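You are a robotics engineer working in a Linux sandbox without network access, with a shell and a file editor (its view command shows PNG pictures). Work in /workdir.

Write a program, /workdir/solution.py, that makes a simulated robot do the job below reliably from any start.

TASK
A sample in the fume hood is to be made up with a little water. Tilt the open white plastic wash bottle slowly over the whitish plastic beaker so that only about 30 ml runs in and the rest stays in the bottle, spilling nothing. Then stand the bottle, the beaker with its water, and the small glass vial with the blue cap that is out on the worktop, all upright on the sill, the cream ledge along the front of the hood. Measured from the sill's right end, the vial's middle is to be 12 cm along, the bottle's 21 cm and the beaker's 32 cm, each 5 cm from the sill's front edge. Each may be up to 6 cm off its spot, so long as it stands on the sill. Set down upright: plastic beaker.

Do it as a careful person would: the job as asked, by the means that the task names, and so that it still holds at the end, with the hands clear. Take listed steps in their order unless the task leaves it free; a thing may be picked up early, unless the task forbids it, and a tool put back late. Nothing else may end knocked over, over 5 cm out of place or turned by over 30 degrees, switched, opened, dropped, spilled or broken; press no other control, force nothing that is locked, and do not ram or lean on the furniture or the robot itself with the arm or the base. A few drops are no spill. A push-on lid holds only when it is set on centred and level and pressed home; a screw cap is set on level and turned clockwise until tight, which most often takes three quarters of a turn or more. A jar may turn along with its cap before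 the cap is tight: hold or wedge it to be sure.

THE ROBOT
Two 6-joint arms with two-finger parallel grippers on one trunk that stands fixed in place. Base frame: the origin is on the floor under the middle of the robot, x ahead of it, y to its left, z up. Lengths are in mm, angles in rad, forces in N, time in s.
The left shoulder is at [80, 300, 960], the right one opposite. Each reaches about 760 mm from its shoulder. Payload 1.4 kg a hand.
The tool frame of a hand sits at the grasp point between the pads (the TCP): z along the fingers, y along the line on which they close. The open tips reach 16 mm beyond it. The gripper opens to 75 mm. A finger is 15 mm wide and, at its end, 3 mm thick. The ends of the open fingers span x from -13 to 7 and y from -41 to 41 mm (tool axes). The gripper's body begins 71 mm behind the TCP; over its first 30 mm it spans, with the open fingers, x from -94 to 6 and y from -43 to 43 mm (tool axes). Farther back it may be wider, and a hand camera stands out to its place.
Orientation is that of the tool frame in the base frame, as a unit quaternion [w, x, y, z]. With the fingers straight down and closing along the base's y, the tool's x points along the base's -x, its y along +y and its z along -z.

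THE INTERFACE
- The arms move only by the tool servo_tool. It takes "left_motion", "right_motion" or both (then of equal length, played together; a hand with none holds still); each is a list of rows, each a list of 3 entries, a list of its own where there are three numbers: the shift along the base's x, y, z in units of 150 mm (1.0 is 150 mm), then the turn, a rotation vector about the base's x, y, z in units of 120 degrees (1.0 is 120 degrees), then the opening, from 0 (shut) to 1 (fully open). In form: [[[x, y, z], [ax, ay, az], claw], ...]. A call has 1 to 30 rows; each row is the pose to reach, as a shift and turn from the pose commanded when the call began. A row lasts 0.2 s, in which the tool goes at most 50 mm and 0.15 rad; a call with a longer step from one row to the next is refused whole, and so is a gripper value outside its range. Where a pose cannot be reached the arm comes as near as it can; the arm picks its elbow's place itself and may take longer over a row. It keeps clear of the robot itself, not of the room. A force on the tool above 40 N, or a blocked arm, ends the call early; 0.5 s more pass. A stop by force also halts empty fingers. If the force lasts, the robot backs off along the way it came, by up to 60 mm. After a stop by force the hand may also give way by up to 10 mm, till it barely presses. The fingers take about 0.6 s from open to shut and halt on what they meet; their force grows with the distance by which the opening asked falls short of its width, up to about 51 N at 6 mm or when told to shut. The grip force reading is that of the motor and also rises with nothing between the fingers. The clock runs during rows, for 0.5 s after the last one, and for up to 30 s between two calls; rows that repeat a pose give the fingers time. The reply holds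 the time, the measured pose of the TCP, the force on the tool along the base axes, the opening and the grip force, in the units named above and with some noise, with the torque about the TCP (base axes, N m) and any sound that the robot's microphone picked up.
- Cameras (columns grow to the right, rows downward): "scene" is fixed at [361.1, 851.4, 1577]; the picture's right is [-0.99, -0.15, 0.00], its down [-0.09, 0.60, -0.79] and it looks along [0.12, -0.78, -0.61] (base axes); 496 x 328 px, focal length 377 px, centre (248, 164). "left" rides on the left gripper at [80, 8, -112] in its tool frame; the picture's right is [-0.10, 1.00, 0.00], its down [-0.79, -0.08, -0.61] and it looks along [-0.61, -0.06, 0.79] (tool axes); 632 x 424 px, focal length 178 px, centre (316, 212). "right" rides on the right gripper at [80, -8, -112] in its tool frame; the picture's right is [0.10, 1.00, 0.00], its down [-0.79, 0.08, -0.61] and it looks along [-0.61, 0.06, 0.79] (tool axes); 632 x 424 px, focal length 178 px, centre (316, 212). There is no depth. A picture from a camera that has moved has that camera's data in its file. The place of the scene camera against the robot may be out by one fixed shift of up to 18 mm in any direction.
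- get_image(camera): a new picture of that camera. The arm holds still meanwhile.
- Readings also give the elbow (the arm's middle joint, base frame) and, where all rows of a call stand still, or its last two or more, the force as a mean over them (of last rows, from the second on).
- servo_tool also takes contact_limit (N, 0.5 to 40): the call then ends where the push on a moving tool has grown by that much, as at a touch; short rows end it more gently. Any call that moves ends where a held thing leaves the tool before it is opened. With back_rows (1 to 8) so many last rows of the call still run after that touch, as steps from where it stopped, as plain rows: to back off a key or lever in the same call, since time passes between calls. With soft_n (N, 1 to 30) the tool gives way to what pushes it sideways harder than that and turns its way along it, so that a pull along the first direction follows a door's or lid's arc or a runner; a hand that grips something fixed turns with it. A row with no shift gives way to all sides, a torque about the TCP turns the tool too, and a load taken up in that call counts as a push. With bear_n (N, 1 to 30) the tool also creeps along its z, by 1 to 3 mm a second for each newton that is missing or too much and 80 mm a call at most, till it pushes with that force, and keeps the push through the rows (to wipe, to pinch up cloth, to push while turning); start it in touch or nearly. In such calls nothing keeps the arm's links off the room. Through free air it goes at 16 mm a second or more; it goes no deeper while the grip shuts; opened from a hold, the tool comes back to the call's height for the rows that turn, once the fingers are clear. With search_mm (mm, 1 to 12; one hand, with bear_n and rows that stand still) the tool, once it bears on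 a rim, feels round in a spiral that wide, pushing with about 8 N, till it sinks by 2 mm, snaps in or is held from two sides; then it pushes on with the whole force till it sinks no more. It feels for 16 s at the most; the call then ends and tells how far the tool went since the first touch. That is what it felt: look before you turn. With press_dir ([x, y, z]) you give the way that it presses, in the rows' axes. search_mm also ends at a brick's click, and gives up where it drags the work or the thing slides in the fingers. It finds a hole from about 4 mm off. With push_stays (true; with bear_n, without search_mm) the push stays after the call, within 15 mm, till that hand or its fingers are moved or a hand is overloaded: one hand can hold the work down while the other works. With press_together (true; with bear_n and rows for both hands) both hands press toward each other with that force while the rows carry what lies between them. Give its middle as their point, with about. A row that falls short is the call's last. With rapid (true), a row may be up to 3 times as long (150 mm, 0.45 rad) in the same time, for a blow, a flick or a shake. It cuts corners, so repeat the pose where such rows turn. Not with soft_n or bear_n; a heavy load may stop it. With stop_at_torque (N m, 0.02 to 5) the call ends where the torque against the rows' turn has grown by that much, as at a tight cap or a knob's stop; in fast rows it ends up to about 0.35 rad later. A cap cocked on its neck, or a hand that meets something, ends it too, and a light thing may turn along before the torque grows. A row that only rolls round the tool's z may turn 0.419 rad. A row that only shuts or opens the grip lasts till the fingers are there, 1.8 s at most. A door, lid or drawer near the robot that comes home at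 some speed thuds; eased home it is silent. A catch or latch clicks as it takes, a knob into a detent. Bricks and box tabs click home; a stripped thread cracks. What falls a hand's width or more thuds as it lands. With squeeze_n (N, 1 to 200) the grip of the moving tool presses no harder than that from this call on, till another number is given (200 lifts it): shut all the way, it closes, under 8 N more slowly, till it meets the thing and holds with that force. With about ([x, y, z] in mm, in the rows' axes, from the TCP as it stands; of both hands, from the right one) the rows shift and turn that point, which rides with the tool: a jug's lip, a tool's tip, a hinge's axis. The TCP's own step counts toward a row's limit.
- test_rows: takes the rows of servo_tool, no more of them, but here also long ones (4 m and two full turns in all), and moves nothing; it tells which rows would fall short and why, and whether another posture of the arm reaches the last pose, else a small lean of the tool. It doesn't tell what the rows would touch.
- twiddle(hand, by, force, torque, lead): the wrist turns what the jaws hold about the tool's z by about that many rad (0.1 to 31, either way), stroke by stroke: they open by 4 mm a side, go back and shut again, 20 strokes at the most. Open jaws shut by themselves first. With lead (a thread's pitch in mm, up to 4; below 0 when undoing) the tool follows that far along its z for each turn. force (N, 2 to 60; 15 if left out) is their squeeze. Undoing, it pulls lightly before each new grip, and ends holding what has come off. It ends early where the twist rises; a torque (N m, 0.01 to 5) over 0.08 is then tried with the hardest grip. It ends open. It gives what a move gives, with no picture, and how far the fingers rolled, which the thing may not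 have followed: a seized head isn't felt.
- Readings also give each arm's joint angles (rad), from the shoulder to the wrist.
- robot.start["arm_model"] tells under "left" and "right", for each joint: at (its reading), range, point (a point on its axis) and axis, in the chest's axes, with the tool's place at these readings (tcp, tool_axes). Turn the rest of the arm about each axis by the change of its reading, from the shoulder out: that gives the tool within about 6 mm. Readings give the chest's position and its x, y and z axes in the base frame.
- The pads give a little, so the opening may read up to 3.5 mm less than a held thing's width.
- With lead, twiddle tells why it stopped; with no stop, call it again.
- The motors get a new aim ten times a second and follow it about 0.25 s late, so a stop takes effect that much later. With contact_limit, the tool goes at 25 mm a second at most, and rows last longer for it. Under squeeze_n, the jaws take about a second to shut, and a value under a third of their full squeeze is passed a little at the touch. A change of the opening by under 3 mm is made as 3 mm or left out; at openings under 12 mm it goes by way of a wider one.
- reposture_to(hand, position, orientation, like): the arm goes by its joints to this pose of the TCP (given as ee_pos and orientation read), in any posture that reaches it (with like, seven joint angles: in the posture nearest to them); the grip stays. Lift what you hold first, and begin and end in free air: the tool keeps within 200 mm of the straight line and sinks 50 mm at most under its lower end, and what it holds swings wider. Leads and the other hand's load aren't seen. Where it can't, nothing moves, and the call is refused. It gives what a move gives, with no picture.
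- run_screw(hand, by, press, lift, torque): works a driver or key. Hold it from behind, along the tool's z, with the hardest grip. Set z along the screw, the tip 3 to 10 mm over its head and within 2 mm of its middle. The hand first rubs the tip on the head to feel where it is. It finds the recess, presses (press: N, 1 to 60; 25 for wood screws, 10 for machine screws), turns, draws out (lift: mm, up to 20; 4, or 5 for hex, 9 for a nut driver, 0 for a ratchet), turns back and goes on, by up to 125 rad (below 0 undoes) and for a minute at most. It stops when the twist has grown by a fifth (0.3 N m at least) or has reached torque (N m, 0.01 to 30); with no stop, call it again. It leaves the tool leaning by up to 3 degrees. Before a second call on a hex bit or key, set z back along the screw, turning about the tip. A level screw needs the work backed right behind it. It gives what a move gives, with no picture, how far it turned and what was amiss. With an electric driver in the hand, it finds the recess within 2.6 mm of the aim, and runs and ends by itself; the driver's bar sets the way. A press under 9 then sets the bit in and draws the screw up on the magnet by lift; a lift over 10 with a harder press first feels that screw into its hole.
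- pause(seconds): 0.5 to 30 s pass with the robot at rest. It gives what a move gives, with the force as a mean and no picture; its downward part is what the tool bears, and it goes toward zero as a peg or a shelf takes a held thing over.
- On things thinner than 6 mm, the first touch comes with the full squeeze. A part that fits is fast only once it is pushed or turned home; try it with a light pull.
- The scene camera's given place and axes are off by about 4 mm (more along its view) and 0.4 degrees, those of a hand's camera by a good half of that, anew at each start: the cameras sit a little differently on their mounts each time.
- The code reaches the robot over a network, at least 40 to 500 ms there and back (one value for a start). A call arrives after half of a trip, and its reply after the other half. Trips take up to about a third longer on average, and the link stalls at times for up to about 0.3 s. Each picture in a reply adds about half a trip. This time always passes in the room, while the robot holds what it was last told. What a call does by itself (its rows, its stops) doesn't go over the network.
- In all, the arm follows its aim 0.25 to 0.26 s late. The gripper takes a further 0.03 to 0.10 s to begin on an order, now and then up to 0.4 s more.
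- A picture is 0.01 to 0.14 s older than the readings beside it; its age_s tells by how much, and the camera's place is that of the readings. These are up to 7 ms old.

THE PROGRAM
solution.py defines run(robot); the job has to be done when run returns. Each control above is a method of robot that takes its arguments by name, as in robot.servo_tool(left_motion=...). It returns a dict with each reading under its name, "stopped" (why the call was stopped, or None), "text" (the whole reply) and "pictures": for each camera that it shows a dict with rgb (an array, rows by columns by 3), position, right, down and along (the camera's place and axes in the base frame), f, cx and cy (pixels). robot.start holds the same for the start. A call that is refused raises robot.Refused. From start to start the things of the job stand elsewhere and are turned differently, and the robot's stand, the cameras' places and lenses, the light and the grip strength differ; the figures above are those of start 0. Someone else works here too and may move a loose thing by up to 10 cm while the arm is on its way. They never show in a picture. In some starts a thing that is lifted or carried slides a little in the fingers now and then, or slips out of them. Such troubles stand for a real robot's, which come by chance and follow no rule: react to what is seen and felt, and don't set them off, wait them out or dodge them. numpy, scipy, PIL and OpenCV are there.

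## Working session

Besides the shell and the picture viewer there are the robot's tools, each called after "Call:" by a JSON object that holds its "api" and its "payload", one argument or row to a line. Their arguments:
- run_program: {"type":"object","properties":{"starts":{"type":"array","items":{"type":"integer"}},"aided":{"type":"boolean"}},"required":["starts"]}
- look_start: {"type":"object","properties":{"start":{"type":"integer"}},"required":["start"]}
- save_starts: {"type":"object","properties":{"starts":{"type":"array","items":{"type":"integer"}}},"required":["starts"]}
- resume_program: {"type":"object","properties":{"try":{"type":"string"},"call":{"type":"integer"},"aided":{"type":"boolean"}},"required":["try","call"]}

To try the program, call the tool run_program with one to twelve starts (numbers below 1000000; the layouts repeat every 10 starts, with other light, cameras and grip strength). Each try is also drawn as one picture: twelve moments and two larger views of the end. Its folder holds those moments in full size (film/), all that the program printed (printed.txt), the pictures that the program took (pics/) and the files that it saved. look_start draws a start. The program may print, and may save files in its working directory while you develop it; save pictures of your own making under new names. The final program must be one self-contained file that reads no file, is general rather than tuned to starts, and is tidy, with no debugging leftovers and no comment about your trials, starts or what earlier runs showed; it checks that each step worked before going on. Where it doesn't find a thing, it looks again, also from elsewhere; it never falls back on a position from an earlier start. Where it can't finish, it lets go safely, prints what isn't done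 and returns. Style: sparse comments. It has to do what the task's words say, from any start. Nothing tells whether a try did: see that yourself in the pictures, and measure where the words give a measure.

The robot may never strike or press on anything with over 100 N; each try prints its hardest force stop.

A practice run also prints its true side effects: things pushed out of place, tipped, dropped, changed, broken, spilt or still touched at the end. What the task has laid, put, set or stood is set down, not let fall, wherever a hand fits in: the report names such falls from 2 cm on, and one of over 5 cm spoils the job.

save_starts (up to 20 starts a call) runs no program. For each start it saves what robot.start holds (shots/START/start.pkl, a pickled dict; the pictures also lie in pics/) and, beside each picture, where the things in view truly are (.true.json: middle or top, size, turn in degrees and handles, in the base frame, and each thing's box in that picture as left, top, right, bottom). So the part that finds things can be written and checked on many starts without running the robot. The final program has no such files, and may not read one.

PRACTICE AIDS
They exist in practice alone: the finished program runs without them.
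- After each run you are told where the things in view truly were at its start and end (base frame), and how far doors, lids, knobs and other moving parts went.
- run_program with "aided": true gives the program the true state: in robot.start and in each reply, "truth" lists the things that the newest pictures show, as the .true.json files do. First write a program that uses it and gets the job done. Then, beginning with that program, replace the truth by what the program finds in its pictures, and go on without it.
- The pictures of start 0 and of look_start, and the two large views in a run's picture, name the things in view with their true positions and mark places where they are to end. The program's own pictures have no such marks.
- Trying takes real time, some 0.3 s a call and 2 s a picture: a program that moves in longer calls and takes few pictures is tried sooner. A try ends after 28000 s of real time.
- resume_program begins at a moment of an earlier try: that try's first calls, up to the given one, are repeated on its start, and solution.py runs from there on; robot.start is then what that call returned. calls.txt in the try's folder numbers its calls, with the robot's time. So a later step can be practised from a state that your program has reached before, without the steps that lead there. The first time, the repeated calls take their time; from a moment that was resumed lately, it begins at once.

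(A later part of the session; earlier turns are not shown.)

View /workdir/runs/015_start2906/film.png

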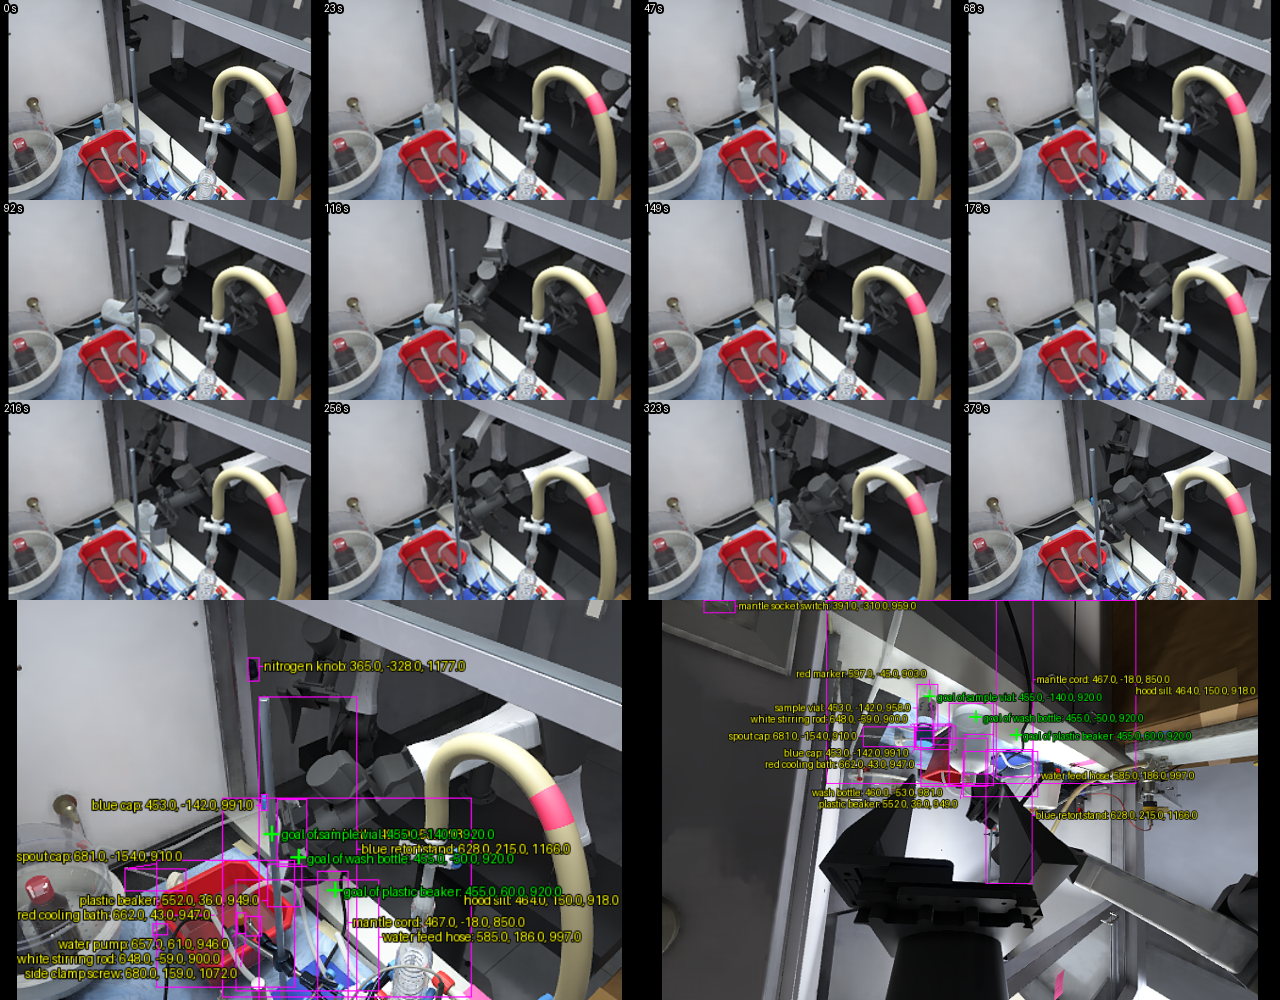

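```bash
cd /workdir && wc -l src/*.py && cat src/a_base.py src/b_view.py
```

```text
   73 src/a_base.py
  138 src/b_view.py
  129 src/c_things.py
  160 src/d_arm.py
  145 src/e_plan.py
  347 src/f_job.py
  992 total
"""Pours 30 ml from the wash bottle into the beaker, then stands both and the vial on the sill.

Places are in the hood frame, in mm: its origin is the right end of the sill's front edge,
x points into the hood, y along the sill to the left, z up.
"""
import cv2
import numpy as np
from scipy.ndimage import gaussian_filter
from scipy.optimize import least_squares
from scipy.spatial.transform import Rotation

UP = np.array([0.0, 0.0, 1.0])
SILL_EDGES = np.array([[91.2, 0.0], [9.2, 0.0], [-8.1, -34.8], [-8.4, -61.4]])
SILL_BACK = SILL_EDGES[0, 0]
WORKTOP, CLUTTER = -22.0, 88.0
BORE, NECK, BOTTOM = 35.5, 12.0, 3.1
WEIR_RADIUS, WEIR_HEIGHT = 10.7, 118.0
DOSE = 30.0
HIDDEN, FINGER, FREE = 0, 1, 2


class Failed(Exception):
    pass


class Blocked(Failed):
    pass


def unit(v):
    return v / np.maximum(np.linalg.norm(v, axis=-1, keepdims=True), 1e-9)


def rot(vector):
    return Rotation.from_rotvec(vector).as_matrix()


def rotvec(matrix):
    return Rotation.from_matrix(matrix).as_rotvec()


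def angle(a, b):
    return np.degrees(np.arccos(np.clip(a @ b, -1, 1)))


def ease(t):
    t = np.clip(t, 0, 1)
    return t * t * (3 - 2 * t)


def swing(a, b):
    """The shortest rotation that takes direction a to direction b."""
    return rot(unit(np.cross(a, b)) * np.radians(angle(a, b)))


def heading(yaw, pitch):
    """Tool axes with the fingers pitched down from level and the camera under the hand."""
    turn = Rotation.from_euler("ZY", [yaw, pitch], degrees=True).as_matrix()
    return turn @ np.array([[0.0, 0, 1], [0, 1, 0], [-1, 0, 0]])


def grid(*axes):
    return np.stack(np.meshgrid(*axes, indexing="ij"), -1).reshape(-1, len(axes))


def gripper_parts(width):
    """Corners of the fingers, the gripper's body and the wrist, in tool axes."""
    finger = np.vstack([grid([-8, 6], [0, 3], [16]), grid([-90, 6], [0, 24], [-62, -71])])
    finger = finger + [0, width / 2, 0]
    body = grid([-94, 6], [-43, 43], [-71, -101])
    return [finger, finger * [1, -1, 1], body, grid([-76, -12], [-32, 32], [-101, -190])]


def sample(image, uv):
    flat = uv.reshape(-1, 2).astype(np.float32)
    count = len(flat)
    flat = np.vstack([flat, np.zeros((1024 - count % 1024, 2), np.float32)])
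    found = cv2.remap(image, flat.reshape(-1, 1024, 2), None, cv2.INTER_LINEAR)
    return found.reshape((-1,) + image.shape[2:])[:count].reshape(uv.shape[:-1] + image.shape[2:])


class View:
    """A hand camera's picture, with the gripper masked out."""

    def __init__(self, picture, tcp, tool, width):
        self.rgb = np.ascontiguousarray(picture["rgb"], np.uint8)
        self.focal, self.width = picture["f"], width
        self.centre = np.array([picture["cx"], picture["cy"]]) - 0.5
        self.mount = (picture["position"] - tcp) @ tool
        self.mount_axes = np.array([picture[k] for k in ("right", "down", "along")]) @ tool
        self.set_tool(tcp, tool)
        self.smooth = cv2.GaussianBlur(self.rgb.astype(np.float32), (0, 0), 0.7)
        gx, gy = (cv2.Scharr(self.smooth, -1, i, 1 - i) / 32 for i in (1, 0))
        xx, yy, xy = (gx * gx).mean(2), (gy * gy).mean(2), (gx * gy).mean(2)
        self.tensor = np.dstack([xx, yy, xy])
        self.edge = np.dstack([xx - yy, 2 * xy]) / (xx + yy + 6)[..., None]
        self.mask = np.pad(np.full(np.subtract(xx.shape, 6), FREE, np.uint8), 3)
        for part, kind in zip(gripper_parts(width), (FINGER, FINGER, HIDDEN, HIDDEN)):
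            self.mask = self.covered(tcp + part @ tool.T, kind)

    def set_tool(self, tcp, tool):
        self.tcp, self.tool = tcp, tool
        self.eye, self.axes = tcp + tool @ self.mount, self.mount_axes @ tool.T

    def covered(self, points, kind=HIDDEN):
        """The mask with the hull of these points covered."""
        if not len(points):
            return self.mask
        hull = cv2.convexHull(self.pixels(points).round().astype(np.int32))
        return cv2.polylines(cv2.fillConvexPoly(self.mask.copy(), hull, kind), [hull], True, kind, 3)

    def pixels(self, points):
        local = (points - self.eye) @ self.axes.T
        return self.centre + self.focal * local[..., :2] / np.maximum(local[..., 2:], 1)

    def rays(self, uv):
        flat = (uv - self.centre) / self.focal
        return unit(np.concatenate([flat, np.ones_like(flat[..., :1])], -1) @ self.axes)

    def sees(self, points):
        ray = points - self.eye
        over_sill = self.eye[2] + ray[..., 2] * (SILL_BACK - self.eye[0]) / np.maximum(ray[..., 0], 1)
        clear = (points[..., 0] < SILL_BACK) | (over_sill > 1) | (points[..., 2] > 0)
        between = np.abs((points - self.tcp) @ self.tool[:, 1]) < self.width / 2 + 1
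        return clear & (sample(self.mask, self.pixels(points)) >= np.where(between, FINGER, FREE))

    def agreement(self, uv, normal, edge=None):
        """Near 1 where the picture has an edge with that normal, below 0 where one crosses it."""
        found = sample(self.edge if edge is None else edge, uv)
        nx, ny = normal[..., 0], normal[..., 1]
        return found[..., 0] * (nx * nx - ny * ny) + found[..., 1] * 2 * nx * ny

    def nearest_edges(self, uv, normal, reach, rising):
        """The strongest edges near these pixels; where rising is set, only those that go from dark to light."""
        steps = np.arange(-reach, reach + 0.01, 0.25)
        lines = uv[:, None] + steps[:, None] * normal[:, None]
        xx, yy, xy = sample(self.tensor, lines).transpose(2, 0, 1)
        nx, ny = normal[:, :1], normal[:, 1:]
        across = xx * nx * nx + yy * ny * ny + 2 * xy * nx * ny
        strength = np.sqrt(np.maximum(5 * across - 4 * (xx + yy), 0))
        slope = np.gradient(sample(self.smooth, lines).min(2), 0.25, axis=1)
        strength[rising] = np.maximum(slope[rising], 0)
        peak = np.zeros_like(strength)
        peak[:, 1:-1] = (strength[:, 1:-1] >= strength[:, :-2]) & (strength[:, 1:-1] > strength[:, 2:])
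        weight = 2 * peak * strength / (strength + 25)
        best = (weight * np.exp(-(steps / reach / 2) ** 2)).argmax(1)[:, None]
        top = np.take_along_axis(strength, best, 1)
        mass = (np.abs(steps - steps[best]) <= 1) * (np.maximum(strength - 0.6 * top, 0) + 1e-9)
        offset = (mass * steps).sum(1) / mass.sum(1)
        return uv + offset[:, None] * normal, np.take_along_axis(weight, best, 1)[:, 0]

    def segments(self, cargo):
        """The end rays and pixel lengths of the straight edges that are not the hand's or its cargo's."""
        found = cv2.createLineSegmentDetector().detect(cv2.cvtColor(self.rgb, cv2.COLOR_RGB2GRAY))[0]
        ends = np.zeros((0, 2, 2)) if found is None else found.reshape(-1, 2, 2)
        length = np.linalg.norm(ends[:, 0] - ends[:, 1], axis=1)
        keep = (length > 18) & (sample(self.covered(self.tcp + cargo @ self.tool.T), ends.mean(1)) == FREE)
        return self.rays(ends[keep]), length[keep]


def room_axes(rays, length, guess, doubt):
    """The rotation near guess that puts the straight edges along its axes, and their length along each."""
    normal, middle = unit(np.cross(rays[:, 0], rays[:, 1])), unit(rays.sum(1))
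    axes, rows = guess, np.arange(len(length))
    for spread in np.repeat(np.geomspace(doubt, 0.004, 5), 4):
        lever = np.sqrt(1.02 - (middle @ axes) ** 2)
        errors = normal @ axes / lever
        which = np.abs(errors).argmin(1)
        error, variance = errors[rows, which], spread ** 2 + (0.25 / length) ** 2
        fit = 1 / (1 + error ** 2 / variance)
        weight = length / 60 / variance * fit ** 2
        slope = np.cross(axes.T[which], normal) / lever[rows, which, None]
        stiffness = slope.T @ (weight[:, None] * slope) + np.eye(3) * 4 / doubt ** 2
        pull = slope.T @ (weight * error) + rotvec(axes @ guess.T) * 4 / doubt ** 2
        axes = rot(-np.linalg.solve(stiffness, pull)) @ axes
    return axes, np.bincount(which, length * fit, 3)


def eye_over_sill(rays, length, guess, doubt):
    """The camera's x and z at which the edges along y fall on the sill's, and the dips of those that do."""
    normal, middle = unit(np.cross(rays[:, 0], rays[:, 1])), unit(rays.sum(1))
    along = np.abs(normal[:, 1]) < 0.005 + 0.5 / length
    dip, length = np.arctan2(-middle[along, 2], middle[along, 0]), length[along]
    dips = np.arange(0, 2.8, 0.0005)
    eye = guess
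    for reach, count, spread in ((2.5 * doubt, 201, 0.005), (doubt / 10 + 1, 41, 0.003)):
        votes = np.sqrt(np.minimum(np.exp(-0.5 * ((dips[:, None] - dip) / spread) ** 2) @ length, 300))
        eyes = eye + grid(*[np.linspace(-reach, reach, count)] * 2)
        seen = np.arctan2(eyes[:, 1:] - SILL_EDGES[:, 1], SILL_EDGES[:, 0] - eyes[:, :1])
        support = np.interp(seen, dips, votes)
        best = (support.sum(1) - 1.5 * (((eyes - guess) / doubt) ** 2).sum(1)).argmax()
        eye = eyes[best]
    return eye, seen[best, support[best] > 4]


def sill_end(view):
    """The y at which the sill's cream front face gives way to the dark panel, or None."""
    y = view.eye[1] + np.arange(-350, 450, 2.0)
    face, under = (np.c_[x + 0 * y, y, z + 0 * y] for x, z in ((-4, -27), (-8, -48)))
    seen = view.sees(face) & view.sees(under)
    light, dark = (sample(view.smooth, view.pixels(p[seen])).mean(1) + 8 for p in (face, under))
    contrast = np.log(light / dark)
    if len(contrast) < 100:
        return None
    on_sill = np.clip(contrast / np.percentile(contrast, 75), 0, 1) - 0.5
    end = np.cumsum(on_sill).argmin()
    if end < 10 or on_sill[end:].sum() < 20:
        return None
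    return y[seen][end] + 1
```

```bash
cd /workdir && cat src/c_things.py src/d_arm.py
```

```text
class Vessel:
    """A round thing. Its outline is made of sides (radius, height, radius, height, count) and
    rings (radius, height, half the arc that faces the camera, count)."""

    def __init__(self, name, sides, rings, sure, spot, hold, pitch, opening, squeeze, weight, lean=1.0):
        self.name, self.sure, self.spot, self.lean = name, sure, np.array([50.0, spot, 0]), lean
        self.hold, self.pitch, self.opening, self.squeeze, self.weight = hold, pitch, opening, squeeze, weight
        rows = []
        for r1, z1, r2, z2, count in sides:
            for t, side in grid((np.arange(count) + 0.5) / count, [1, -1]):
                rows.append((r1 + (r2 - r1) * t, z1 + (z2 - z1) * t, (r2 - r1) / (z2 - z1), side, 0))
        for r, z, arc, count in rings:
            rows += [(r, z, 0, 0, np.radians(arc) * ((2 * i + 1) / count - 1)) for i in range(count)]
        self.r, self.z, self.slope, self.side, self.around = np.array(rows).T
        self.radius, self.height = self.r.max(), self.z.max()
        self.steps = np.array([(r, self.z[self.r >= r].max()) for r in np.unique(self.r)])

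    def hull(self, foot, axis):
        across = unit(np.cross(axis, [0.3, 1, 0.2]))
        ring = self.radius * rot(np.linspace(0, 2 * np.pi, 16)[:, None] * axis) @ across
        return np.vstack([foot + ring + z * axis for z in np.linspace(0, self.height, 4)])

    def distance(self, points, foot, axis):
        height = (points - foot) @ axis
        radial = np.linalg.norm(points - foot - height[:, None] * axis, axis=1)
        return np.linalg.norm(np.maximum(np.c_[radial, height][:, None] - self.steps, 0), axis=2).min()

    def outline(self, view, foot, axis):
        """Points of the outline, their pixels and the outline's normals there."""
        foot = foot[..., None, :]
        height = (view.eye - foot) @ axis
        front = view.eye - foot - height[..., None] * axis
        cosine = (self.r - self.slope * (self.z - height)) / np.linalg.norm(front, axis=-1)
        around = np.where(self.side == 0, self.around, self.side * np.arccos(np.clip(cosine, -0.95, 0.95)))
        front = unit(front)
        out = np.cos(around)[..., None] * front + np.sin(around)[..., None] * np.cross(axis, front)
        points = foot + self.z[:, None] * axis + self.r[:, None] * out
        tangent = np.where(self.side[:, None] == 0, np.cross(axis, out), axis + self.slope[:, None] * out)
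        uv = view.pixels(points)
        return points, uv, unit(view.pixels(points + 0.2 * tangent) - uv)[..., ::-1] * [1, -1]

    def score(self, view, foot, axis, edge=None):
        points, uv, normal = self.outline(view, foot, axis)
        seen = view.sees(points)
        total = (view.agreement(uv, normal, edge) * seen).sum(-1)
        return total / np.maximum(seen.sum(-1), 0.65 * len(self.r))

    def fit(self, view, foot, axis, doubt, lean, reaches=(4, 3, 2)):
        """Foot, axis and score of the best outline near a guess; doubt is in mm, lean in degrees."""
        across = unit(np.cross(axis, view.eye - foot))
        tilts = np.radians([across, np.cross(axis, across)])

        def pose(x):
            leaning = unit(axis + x[3:] @ tilts)
            return foot + x[:3] + 60 * (axis - leaning), leaning

        x = np.zeros(5)
        for reach in reaches:
            points, uv, normal = self.outline(view, *pose(x))
            found, weight = view.nearest_edges(uv, normal, reach, (self.z < 3) & (self is BOTTLE))
            weight = weight * view.sees(points) * 3 / reach

            def errors(x):
                miss = ((self.outline(view, *pose(x))[1] - found) * normal).sum(1) * weight
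                return np.r_[np.sign(miss) * np.sqrt(np.log1p(miss ** 2)), x[:3] / doubt, x[3:] / lean]

            x = least_squares(errors, x, max_nfev=12).x
        return (*pose(x), self.score(view, *pose(x)))

    def search(self, view, feet, axes, doubt, lean, tries=5):
        """The best fit that starts from any of these feet and axes."""
        edge = cv2.GaussianBlur(view.edge, (0, 0), 1.3)
        starts = [(part + 60 * (axes[0] - axis), axis) for axis in axes
                  for part in np.array_split(feet, len(feet) // 2000 + 1)]
        scores = np.concatenate([self.score(view, part, axis, edge) for part, axis in starts])
        feet = np.vstack([part for part, _ in starts])
        axes = np.vstack([np.tile(axis, (len(part), 1)) for part, axis in starts])
        fits = []
        for _ in range(tries):
            best = scores.argmax()
            fits.append(self.fit(view, feet[best], axes[best], doubt, lean))
            scores[np.linalg.norm(feet + 60 * axes - feet[best] - 60 * axes[best], axis=1) < 6] = -1
        return max(fits, key=lambda fit: fit[2])

    def search_near(self, view, foot, axis, span, lean, wider=1):
        """The best fit within span mm of a place, and wider times as far to the sides."""
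        ray = unit(foot + 60 * axis - view.eye)
        across = unit(np.cross(ray, axis))
        steps = span / 7 * grid(np.arange(-7 * wider, 7 * wider + 1), np.arange(-7, 8), [-3.5, 0, 3.5])
        shifts = steps @ [across, np.cross(ray, across), ray]
        return self.search(view, foot + shifts, [axis], span / 2, lean, tries=2 + wider)

    def clear_of(self, others, feet):
        clear = np.ones(np.shape(feet)[:-1], bool)
        for other, (foot, _) in others.items():
            clear &= np.linalg.norm(feet - foot, axis=-1) > self.radius + other.radius - 18
        return clear

    def search_ground(self, view, others, last=None):
        """The best fit on the worktop or the sill, away from the others; near the last place if one is given."""
        feet = np.vstack([grid(np.arange(SILL_BACK + self.radius - 8, 340, 4), np.arange(20, 440, 3), [WORKTOP]),
                          grid(np.arange(12, SILL_BACK, 4), np.arange(20, 440, 3), [0])])
        in_view = view.sees(feet + 0.85 * self.height * UP) | view.sees(feet + 0.4 * self.height * UP)
        feet = feet[in_view & self.clear_of(others, feet)]
        if last:
            feet = feet[np.linalg.norm(feet - last[0], axis=1) < 25]
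        if self is VIAL:
            red, green, blue = sample(view.smooth, view.pixels(feet + 74 * UP)).T
            feet = feet[(blue - red > 0.25 * (blue + red) + 5) & (green - red > 0.35 * (blue - red))]
        if not len(feet):
            return self.spot, UP, 0.0
        axes = [UP]
        if self.lean > 3:
            axes += [unit(UP + 0.1 * np.array(way)) for way in ((1, 0, 0), (-1, 0, 0), (0, 1, 0), (0, -1, 0))]
        return self.search(view, feet, axes, np.array([6, 6, 3]), self.lean, tries=8)


BOTTLE = Vessel("wash bottle",
                [(37, 8, 37, 87, 22), (36.3, 93, 31, 97.3, 2), (31, 97.3, 15.5, 108, 4), (13.2, 113, 13.2, 125, 5)],
                [(13.2, 127, 180, 18), (33, 2.8, 45, 10)],
                sure=0.54, spot=210, hold=74, pitch=24, opening=75, squeeze=30, weight=1.1)
BEAKER = Vessel("beaker", [(29.3, 10, 30.8, 86, 14)], [(34, 92, 180, 40), (29.3, 4, 70, 10)],
                sure=0.66, spot=320, hold=58, pitch=34, opening=75, squeeze=15, weight=0.5, lean=6.0)
VIAL = Vessel("vial", [(13.5, 4, 13.5, 48, 8), (12.5, 64, 12.5, 81, 5)],
              [(12.5, 82.7, 75, 7), (12.5, 62.7, 75, 7), (13.5, 47.7, 55, 4), (13.5, 18.5, 55, 4), (12, 0.3, 60, 4)],
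              sure=0.4, spot=120, hold=66, pitch=28, opening=48, squeeze=20, weight=0.25)
VESSELS = BOTTLE, BEAKER, VIAL


class Arm:
    """One arm. Each look refines its joints' zero errors and the hood's place against it."""

    JOINTS = [0, 1, 3, 4, 5, 6]
    FRICTION = np.array([3.5, 9, 9.5, 8, 5.5, 5]) / 1e3
    GIVE = np.array([15, 15, 15, 95, 95, 95]) / 1e6
    DRIFT = np.diag(np.square([0.0005, 0.0012, 0.0012, 0.003, 0.002, 0.002, 0.3, 0.3, 0.3]))
    UNKNOWN = np.diag(np.square([0.2, 0.015, 0.02, 0.035, 0.035, 0.035, 300, 300, 300]))

    def __init__(self, robot, hand):
        self.robot, self.hand = robot, hand
        model, chest = robot.start["arm_model"][hand], np.array(robot.start["chest position"])
        self.axes = unit(np.array(model["axis"])[self.JOINTS])
        self.points = np.array(model["point"])[self.JOINTS] + chest
        self.zero = np.array(model["at"])[self.JOINTS]
        self.low, self.high = np.array(model["range"])[self.JOINTS].T
        self.low[2] = 0.26
        self.zero_tcp = np.array(model["tcp"]) + chest
        self.zero_tool = Rotation.from_matrix(np.array(model["tool_axes"]).T).as_matrix()
        self.errors, self.origin, self.doubt = np.zeros(6), np.zeros(3), self.UNKNOWN
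        self.bias, self.load, self.claw, self.girth = np.zeros(6), 0.0, 1.0, 42.0
        self.read(robot.start)
        self.aim, self.looked = self.reading, self.q
        self.vessel = self.grasp = None

    def cargo(self):
        """Points round the held vessel, in tool axes."""
        return self.vessel.hull(*self.grasp) if self.vessel else np.zeros((0, 3))

    def holds(self):
        return self.vessel is not None and self.width > 2 * self.vessel.radius - 14

    def chain(self, q):
        tool, shift, axes, points = np.eye(3), np.zeros(3), [], []
        for turn, axis, point in zip(rot(self.axes * (q - self.zero)[:, None]), self.axes, self.points):
            axes.append(tool @ axis)
            points.append(tool @ point + shift)
            shift, tool = shift + tool @ (point - turn @ point), tool @ turn
        return tool @ self.zero_tcp + shift, tool @ self.zero_tool, np.array(axes), np.array(points)

    def solve(self, tcp, tool, q, errors=0.0):
        for _ in range(30):
            at, facing, axes, points = self.chain(q + errors)
            gap = np.r_[tcp - at, 200 * rotvec(tool @ facing.T)]
            miss = np.linalg.norm(gap)
            if miss < 0.02:
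                break
            slope = np.hstack([np.cross(axes, at - points), 200 * axes])
            step = np.linalg.solve(slope @ slope.T + (1 + miss) * np.eye(6), slope @ gap)
            q = np.clip(q + step / max(1, 2 * np.abs(step).max()), self.low, self.high)
        return q, miss

    def joints_for(self, tcp, tool, q):
        return self.solve(tcp + self.origin, tool, q, self.errors)

    def pose(self, q=None):
        tcp, tool = self.chain((self.q if q is None else q) + self.errors)[:2]
        return tcp - self.origin, tool

    def read(self, reply):
        w, x, y, z = reply[self.hand + "_orientation"]
        self.reading = np.array(reply[self.hand + "_ee_pos"]), Rotation.from_quat([x, y, z, w]).as_matrix()
        self.q = self.solve(*self.reading, np.array(reply[self.hand + "_joint angles"])[self.JOINTS])[0]
        self.width, self.news = reply[self.hand + "_width"], reply["text"]

    def picture(self):
        view = View(self.robot.get_image(camera=self.hand)["pictures"][self.hand], *self.reading, self.width)
        view.set_tool(*self.pose())
        return view

    def correct(self, view, turns, shifts, gaps, spreads):
        """Kalman step: the camera has to turn about turns, and shift along shifts, by gaps."""
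        axes, points = self.chain(self.q + self.errors)[2:]
        slope = np.hstack([np.array(turns) @ axes.T + shifts @ np.cross(axes, view.eye + self.origin - points).T,
                           -np.array(shifts)])
        gain = self.doubt @ slope.T @ np.linalg.inv(slope @ self.doubt @ slope.T + np.diag(np.square(spreads)))
        change = gain @ gaps
        self.errors, self.origin = self.errors + change[:6], self.origin + change[6:]
        self.doubt = self.doubt - gain @ slope @ self.doubt
        view.set_tool(*self.pose())

    def align(self, view, turn_doubt=0.03, shift_doubt=8):
        """Square the view with the room and set it against the sill; gives the number of sill edges seen."""
        self.doubt = self.doubt + self.DRIFT * np.clip(np.linalg.norm(self.q - self.looked), 0.03, 1)
        self.looked = self.q
        rays, length = view.segments(self.cargo())
        if len(length) < 10:
            return 0
        axes, support = room_axes(rays, length, np.eye(3), turn_doubt)
        spreads = 0.002 + 1.5 / (support.sum() - support + 1)
        self.correct(view, np.eye(3), np.zeros((3, 3)), -rotvec(axes), spreads)
        eye, dips = eye_over_sill(rays @ axes, length, view.eye[[0, 2]], shift_doubt)
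        if len(dips):
            across = np.c_[np.sin(dips), 0 * dips, np.cos(dips)]
            self.correct(view, 0 * across, across, across[:, [0, 2]] @ (eye - view.eye[[0, 2]]), [1.0] * len(dips))
        return len(dips)

    def look(self):
        view = self.picture()
        self.align(view)
        return view

    def sag(self, q, load):
        tcp, _, axes, points = self.chain(q)
        return load * self.GIVE * np.cross(axes, tcp - points)[:, 2]

    def send(self, aims, **options):
        leaning = "leant on" in self.news
        for first in range(0, len(aims), 30):
            tcp, tool = self.aim
            part = aims[first:first + 30]
            rows = [[((p - tcp) / 150).tolist(), (rotvec(r @ tool.T) / np.radians(120)).tolist(), self.claw]
                    for p, r in part]
            try:
                reply = self.robot.servo_tool(**{self.hand + "_motion": rows}, **options)
            except self.robot.Refused as refusal:
                raise Failed(f"a move was refused: {refusal}") from refusal
            self.read(reply)
            self.aim = self.reading if reply["stopped"] else part[-1]
            if reply["stopped"]:
                raise Failed(f"the {self.hand} arm {reply['stopped']}")
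            if "leant on" in reply["text"] and not leaning:
                self.girth += 6
                raise Failed(f"the {self.hand} arm touched something")

    def follow(self, poses, load=None, learn=True):
        """Go through the poses, one a row, aiming off for the joints' friction and for the load."""
        loads = np.linspace(self.load, self.load if load is None else load, len(poses) + 1)
        q = mark = self.q
        lead = self.solve(*self.aim, q)[0] - q - self.sag(q, self.load)
        way, aims = np.zeros(6), []
        for (tcp, tool), load in zip(poses + poses[-1:] * 2, np.r_[loads[1:], loads[-1], loads[-1]]):
            q, miss = self.joints_for(tcp, tool, q)
            if miss > 12:
                raise Failed(f"a pose is out of the {self.hand} arm's reach")
            moved = np.abs(q - mark) > 0.002
            way, mark = np.where(moved, np.sign(q - mark), way), np.where(moved, q, mark)
            lead = lead + np.abs(way) * np.clip(self.bias + way * self.FRICTION - lead, -0.01, 0.01)
            aims.append(self.chain(np.clip(q + lead + self.sag(q, load), self.low - 0.05, self.high))[:2])
        self.load = loads[-1]
        self.send(aims)
        if learn:
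            self.bias = np.clip(self.bias + np.abs(way) * np.clip(0.6 * (q - self.q), -0.008, 0.008), -0.02, 0.02)

    def move(self, tcp, tool, speed=25, turn=0.08, **options):
        """A smooth straight move; speed is in mm a row, turn in rad a row."""
        at, facing = self.pose()
        shift, twist = tcp - at, rotvec(tool @ facing.T)
        count = int(np.ceil(1.4 * max(1.5, np.linalg.norm(shift) / speed, np.linalg.norm(twist) / turn)))
        self.follow([(at + k * shift, rot(k * twist) @ facing) for k in ease(np.arange(1, count + 1) / count)],
                    **options)

    def grip(self, opening, **options):
        self.claw = opening / 75
        self.send([self.aim] * 3, **options)

    def wait(self, seconds):
        self.read(self.robot.pause(seconds=seconds))
```

```bash
cd /workdir && cat src/e_plan.py
```

```text
def clearance(arm, tcp, tool, width, others, cargo=np.zeros((0, 3))):
    """How near the hand, its cargo and the forearm come to the hood and to other vessels."""
    points = [cargo, grid([70, 90], [-10, 10], [-122, -102]) + [0, -8 if arm.hand == "right" else 8, 0]]
    for part in gripper_parts(width):
        i, j = np.triu_indices(len(part))
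        points += [part[i] + t * (part[j] - part[i]) for t in (0.0, 0.25, 0.5, 0.75)]
    points = tcp + np.vstack(points) @ tool.T
    forearm = np.linspace(arm.points[0] - arm.origin, tcp + tool @ [-53, 0, -167], 40)

    def from_wall(points):
        return np.hypot(np.maximum(-10 - points[:, 0], 0), np.maximum(points[:, 1] - 8, 0)).min()

    x, _, z = points.T
    from_sill = np.hypot(np.maximum(np.abs(x - 41) - 50, 0), np.maximum(z, 0)).min()
    return min(from_sill, z.min() - WORKTOP, from_wall(points), from_wall(forearm) - arm.girth,
               *(vessel.distance(points, *place) for vessel, place in others.items()))


def reachable(arm, poses, spare=6):
    q = arm.q
    for tcp, tool in poses:
        tcp = tcp + spare * unit(tcp + arm.origin - arm.points[1])
        q, miss = arm.joints_for(tcp, tool, arm.joints_for(tcp, tool, q)[0])
        if miss > 0.5 or np.min([q - arm.low, arm.high - q]) < 0.03:
            return False
    return True


def best_pose(arm, options, width, others):
    """Of (cost, tcp, tool) options, the reachable pose whose way in and out is clearest for its cost."""
    rated = []
    for cost, tcp, tool in options:
        gap = min(clearance(arm, tcp - back * tool[:, 2], tool, width, others) for back in (0, 30, 60, 100))
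        if gap > 3:
            rated.append((cost - min(gap, 15), tcp, tool))
    for _, tcp, tool in sorted(rated, key=lambda option: option[0]):
        if reachable(arm, [(tcp - 100 * tool[:, 2], tool), (tcp, tool), (tcp + 50 * UP, tool)]):
            return tcp, tool
    raise Blocked(f"the {arm.hand} hand has no clear way in")


def retained(tilt):
    """The ml that stay in the bottle at this tilt in degrees, as the flow through the neck dies down."""
    z = np.arange(BOTTOM + 0.25, BOTTLE.height, 0.5)
    radius = np.interp(z, [91, 96, 109], [BORE, 32.7, NECK])
    line = np.clip((WEIR_RADIUS - (WEIR_HEIGHT - z) / np.tan(np.radians(tilt))) / radius, -1, 1)
    return 0.5 * np.sum(radius ** 2 * (np.arccos(line) - line * np.sqrt(1 - line ** 2))) / 1e3


def tilt_for(volume):
    tilts = np.arange(125.0, 30, -0.5)
    return np.interp(volume, [retained(tilt) for tilt in tilts], tilts)


def water_level(sights, highest):
    """The water's height in the bottle from several (view, foot, axis), and how clearly it beats any other.

    With the wall unrolled, the water line is the one edge that runs level on both the near and the far side.
    """
    levels, score = np.arange(BOTTOM + 1, highest + 8, 0.1), 0
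    for view, foot, axis in sights:
        front = unit(np.cross(np.cross(axis, view.eye - foot), axis))
        near = BORE * rot(np.radians(np.arange(-56, 57, 2))[:, None] * axis) @ front
        for out in (near, -near):
            line = foot + out + (levels[:, None] - out[:, 2] / axis[2])[..., None] * axis
            wall = np.log(sample(view.smooth, view.pixels(line)) + 10)
            up, along = (gaussian_filter((gaussian_filter(wall, (2, 3, 0), order) ** 2).mean(2), (6, 1))
                         for order in ((1, 0, 0), (0, 1, 0)))
            score = score + (up / (up + 0.15 * along + 2.5e-5)).mean(1) / len(sights)
    score = (score - gaussian_filter(score, 25)) * (levels > BOTTOM + 5) * (levels < highest)
    apart = np.abs(levels - levels[score.argmax()])
    peak = (apart < 2) * np.maximum(score - 0.6 * score.max(), 1e-9)
    return np.average(levels, weights=peak), score.max() / (score[apart > 2.5].max() + 0.02)


def cords_on_sill(view, standing):
    """The points of the sill's top that a dark cord is seen to cover."""
    for vessel, place in standing.items():
        view.mask = view.covered(vessel.hull(*place))
    x = np.arange(6, 90, 2.0)
    points = grid(x, np.arange(70, 440, 2.0), [3])
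    shade = sample(view.smooth, view.pixels(points)).mean(1).reshape(len(x), -1)
    dark = shade < 0.5 * cv2.morphologyEx(shade, cv2.MORPH_CLOSE, np.ones((1, 21), np.uint8))
    return points[dark.ravel() & view.sees(points) & (unit(view.eye - points)[:, 2] > 0.4)]


def free_spot(vessel, cords, others):
    """The place nearest to the vessel's spot that keeps clear of cords and other vessels."""
    play = max(43 - vessel.radius, 0)
    spots = grid(np.arange(50 - play, 50.1 + play), vessel.spot[1] + np.arange(-42, 43), [0])
    cost = np.linalg.norm((spots - vessel.spot) * [1.5, 1, 1], axis=1)
    cost += 1e3 * (np.linalg.norm(spots - vessel.spot, axis=1) > 42)
    if len(cords):
        gap = np.linalg.norm(spots[:, None, :2] - cords[:, :2], axis=2).min(1) - vessel.r[vessel.z < 15].max()
        cost += 10 * np.maximum(5 - gap, 0)
    for other, (foot, _) in others.items():
        gap = np.linalg.norm((spots - foot)[:, :2], axis=1) - vessel.radius - other.radius
        cost += (foot[0] < SILL_BACK + 10) * (3 * np.maximum(24 - gap, 0) + 10 * np.maximum(12 - gap, 0))
    return spots[cost.argmin()]


class Pour:
    """Hand poses that tilt the held bottle's lip over a rim, toward a bearing.

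    The hand also rises by twist degrees round the bottle, which takes the lower finger
    out of the stream and away from the rim.
    """

    def __init__(self, grasp, rim, bearing, twist, start):
        self.grasp = grasp
        self.way = np.array([np.cos(np.radians(bearing)), np.sin(np.radians(bearing)), 0])
        self.aim, self.twist, self.start = rim - 6 * self.way + 50 * UP, twist, start

    def pose(self, tilt):
        part, (foot, held) = min(tilt / self.start, 1), self.grasp
        t, twist = np.radians([tilt, self.twist * ease(part)])
        side = unit(np.cross(held, np.cross([0, 1, 0], held)))
        under = np.cos(twist) * side + np.sin(twist) * np.cross(side, held)
        axis, down = np.cos(t) * UP + np.sin(t) * self.way, np.cos(t) * self.way - np.sin(t) * UP
        tool = np.array([axis, down, np.cross(axis, down)]).T @ [held, under, np.cross(held, under)]
        lip = self.aim - (1 - part) * np.array([25, 105, 0])
        lip[2] = 6 * np.logaddexp(lip[2] / 6, (CLUTTER + BOTTLE.height * np.cos(t) + BOTTLE.radius * np.sin(t)) / 6)
        return lip - tool @ (foot + BOTTLE.height * held), tool

    def path(self, first, last, step):
        count = int(np.ceil(1.4 * abs(last - first) / step)) + 1
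        return [self.pose(first + k * (last - first)) for k in ease(np.arange(1, count + 1) / count)]


def plan_pour(arm, beaker, start, end):
    rim = beaker[0] + BEAKER.height * beaker[1]
    options = grid([26, 22, 19, 16, 13], np.arange(80, 141, 5))
    for twist, bearing in sorted(options, key=lambda option: 0.2 * abs(option[1] - 115) - option[0]):
        pour = Pour(arm.grasp, rim, bearing, twist, start)
        while min(clearance(arm, *pour.pose(t), arm.width, {BEAKER: beaker}) for t in (start, end)) < 18:
            pour.aim = pour.aim + 3 * UP
            if pour.aim[2] > rim[2] + 90:
                break
        else:
            poses = [pour.pose(t) for t in np.linspace(end + 3, 0, 10)]
            if reachable(arm, poses) and min(clearance(arm, *pose, arm.width, {}) for pose in poses) > 8:
                return pour
    raise Blocked("the beaker stands where the bottle can't be tilted over it")
```

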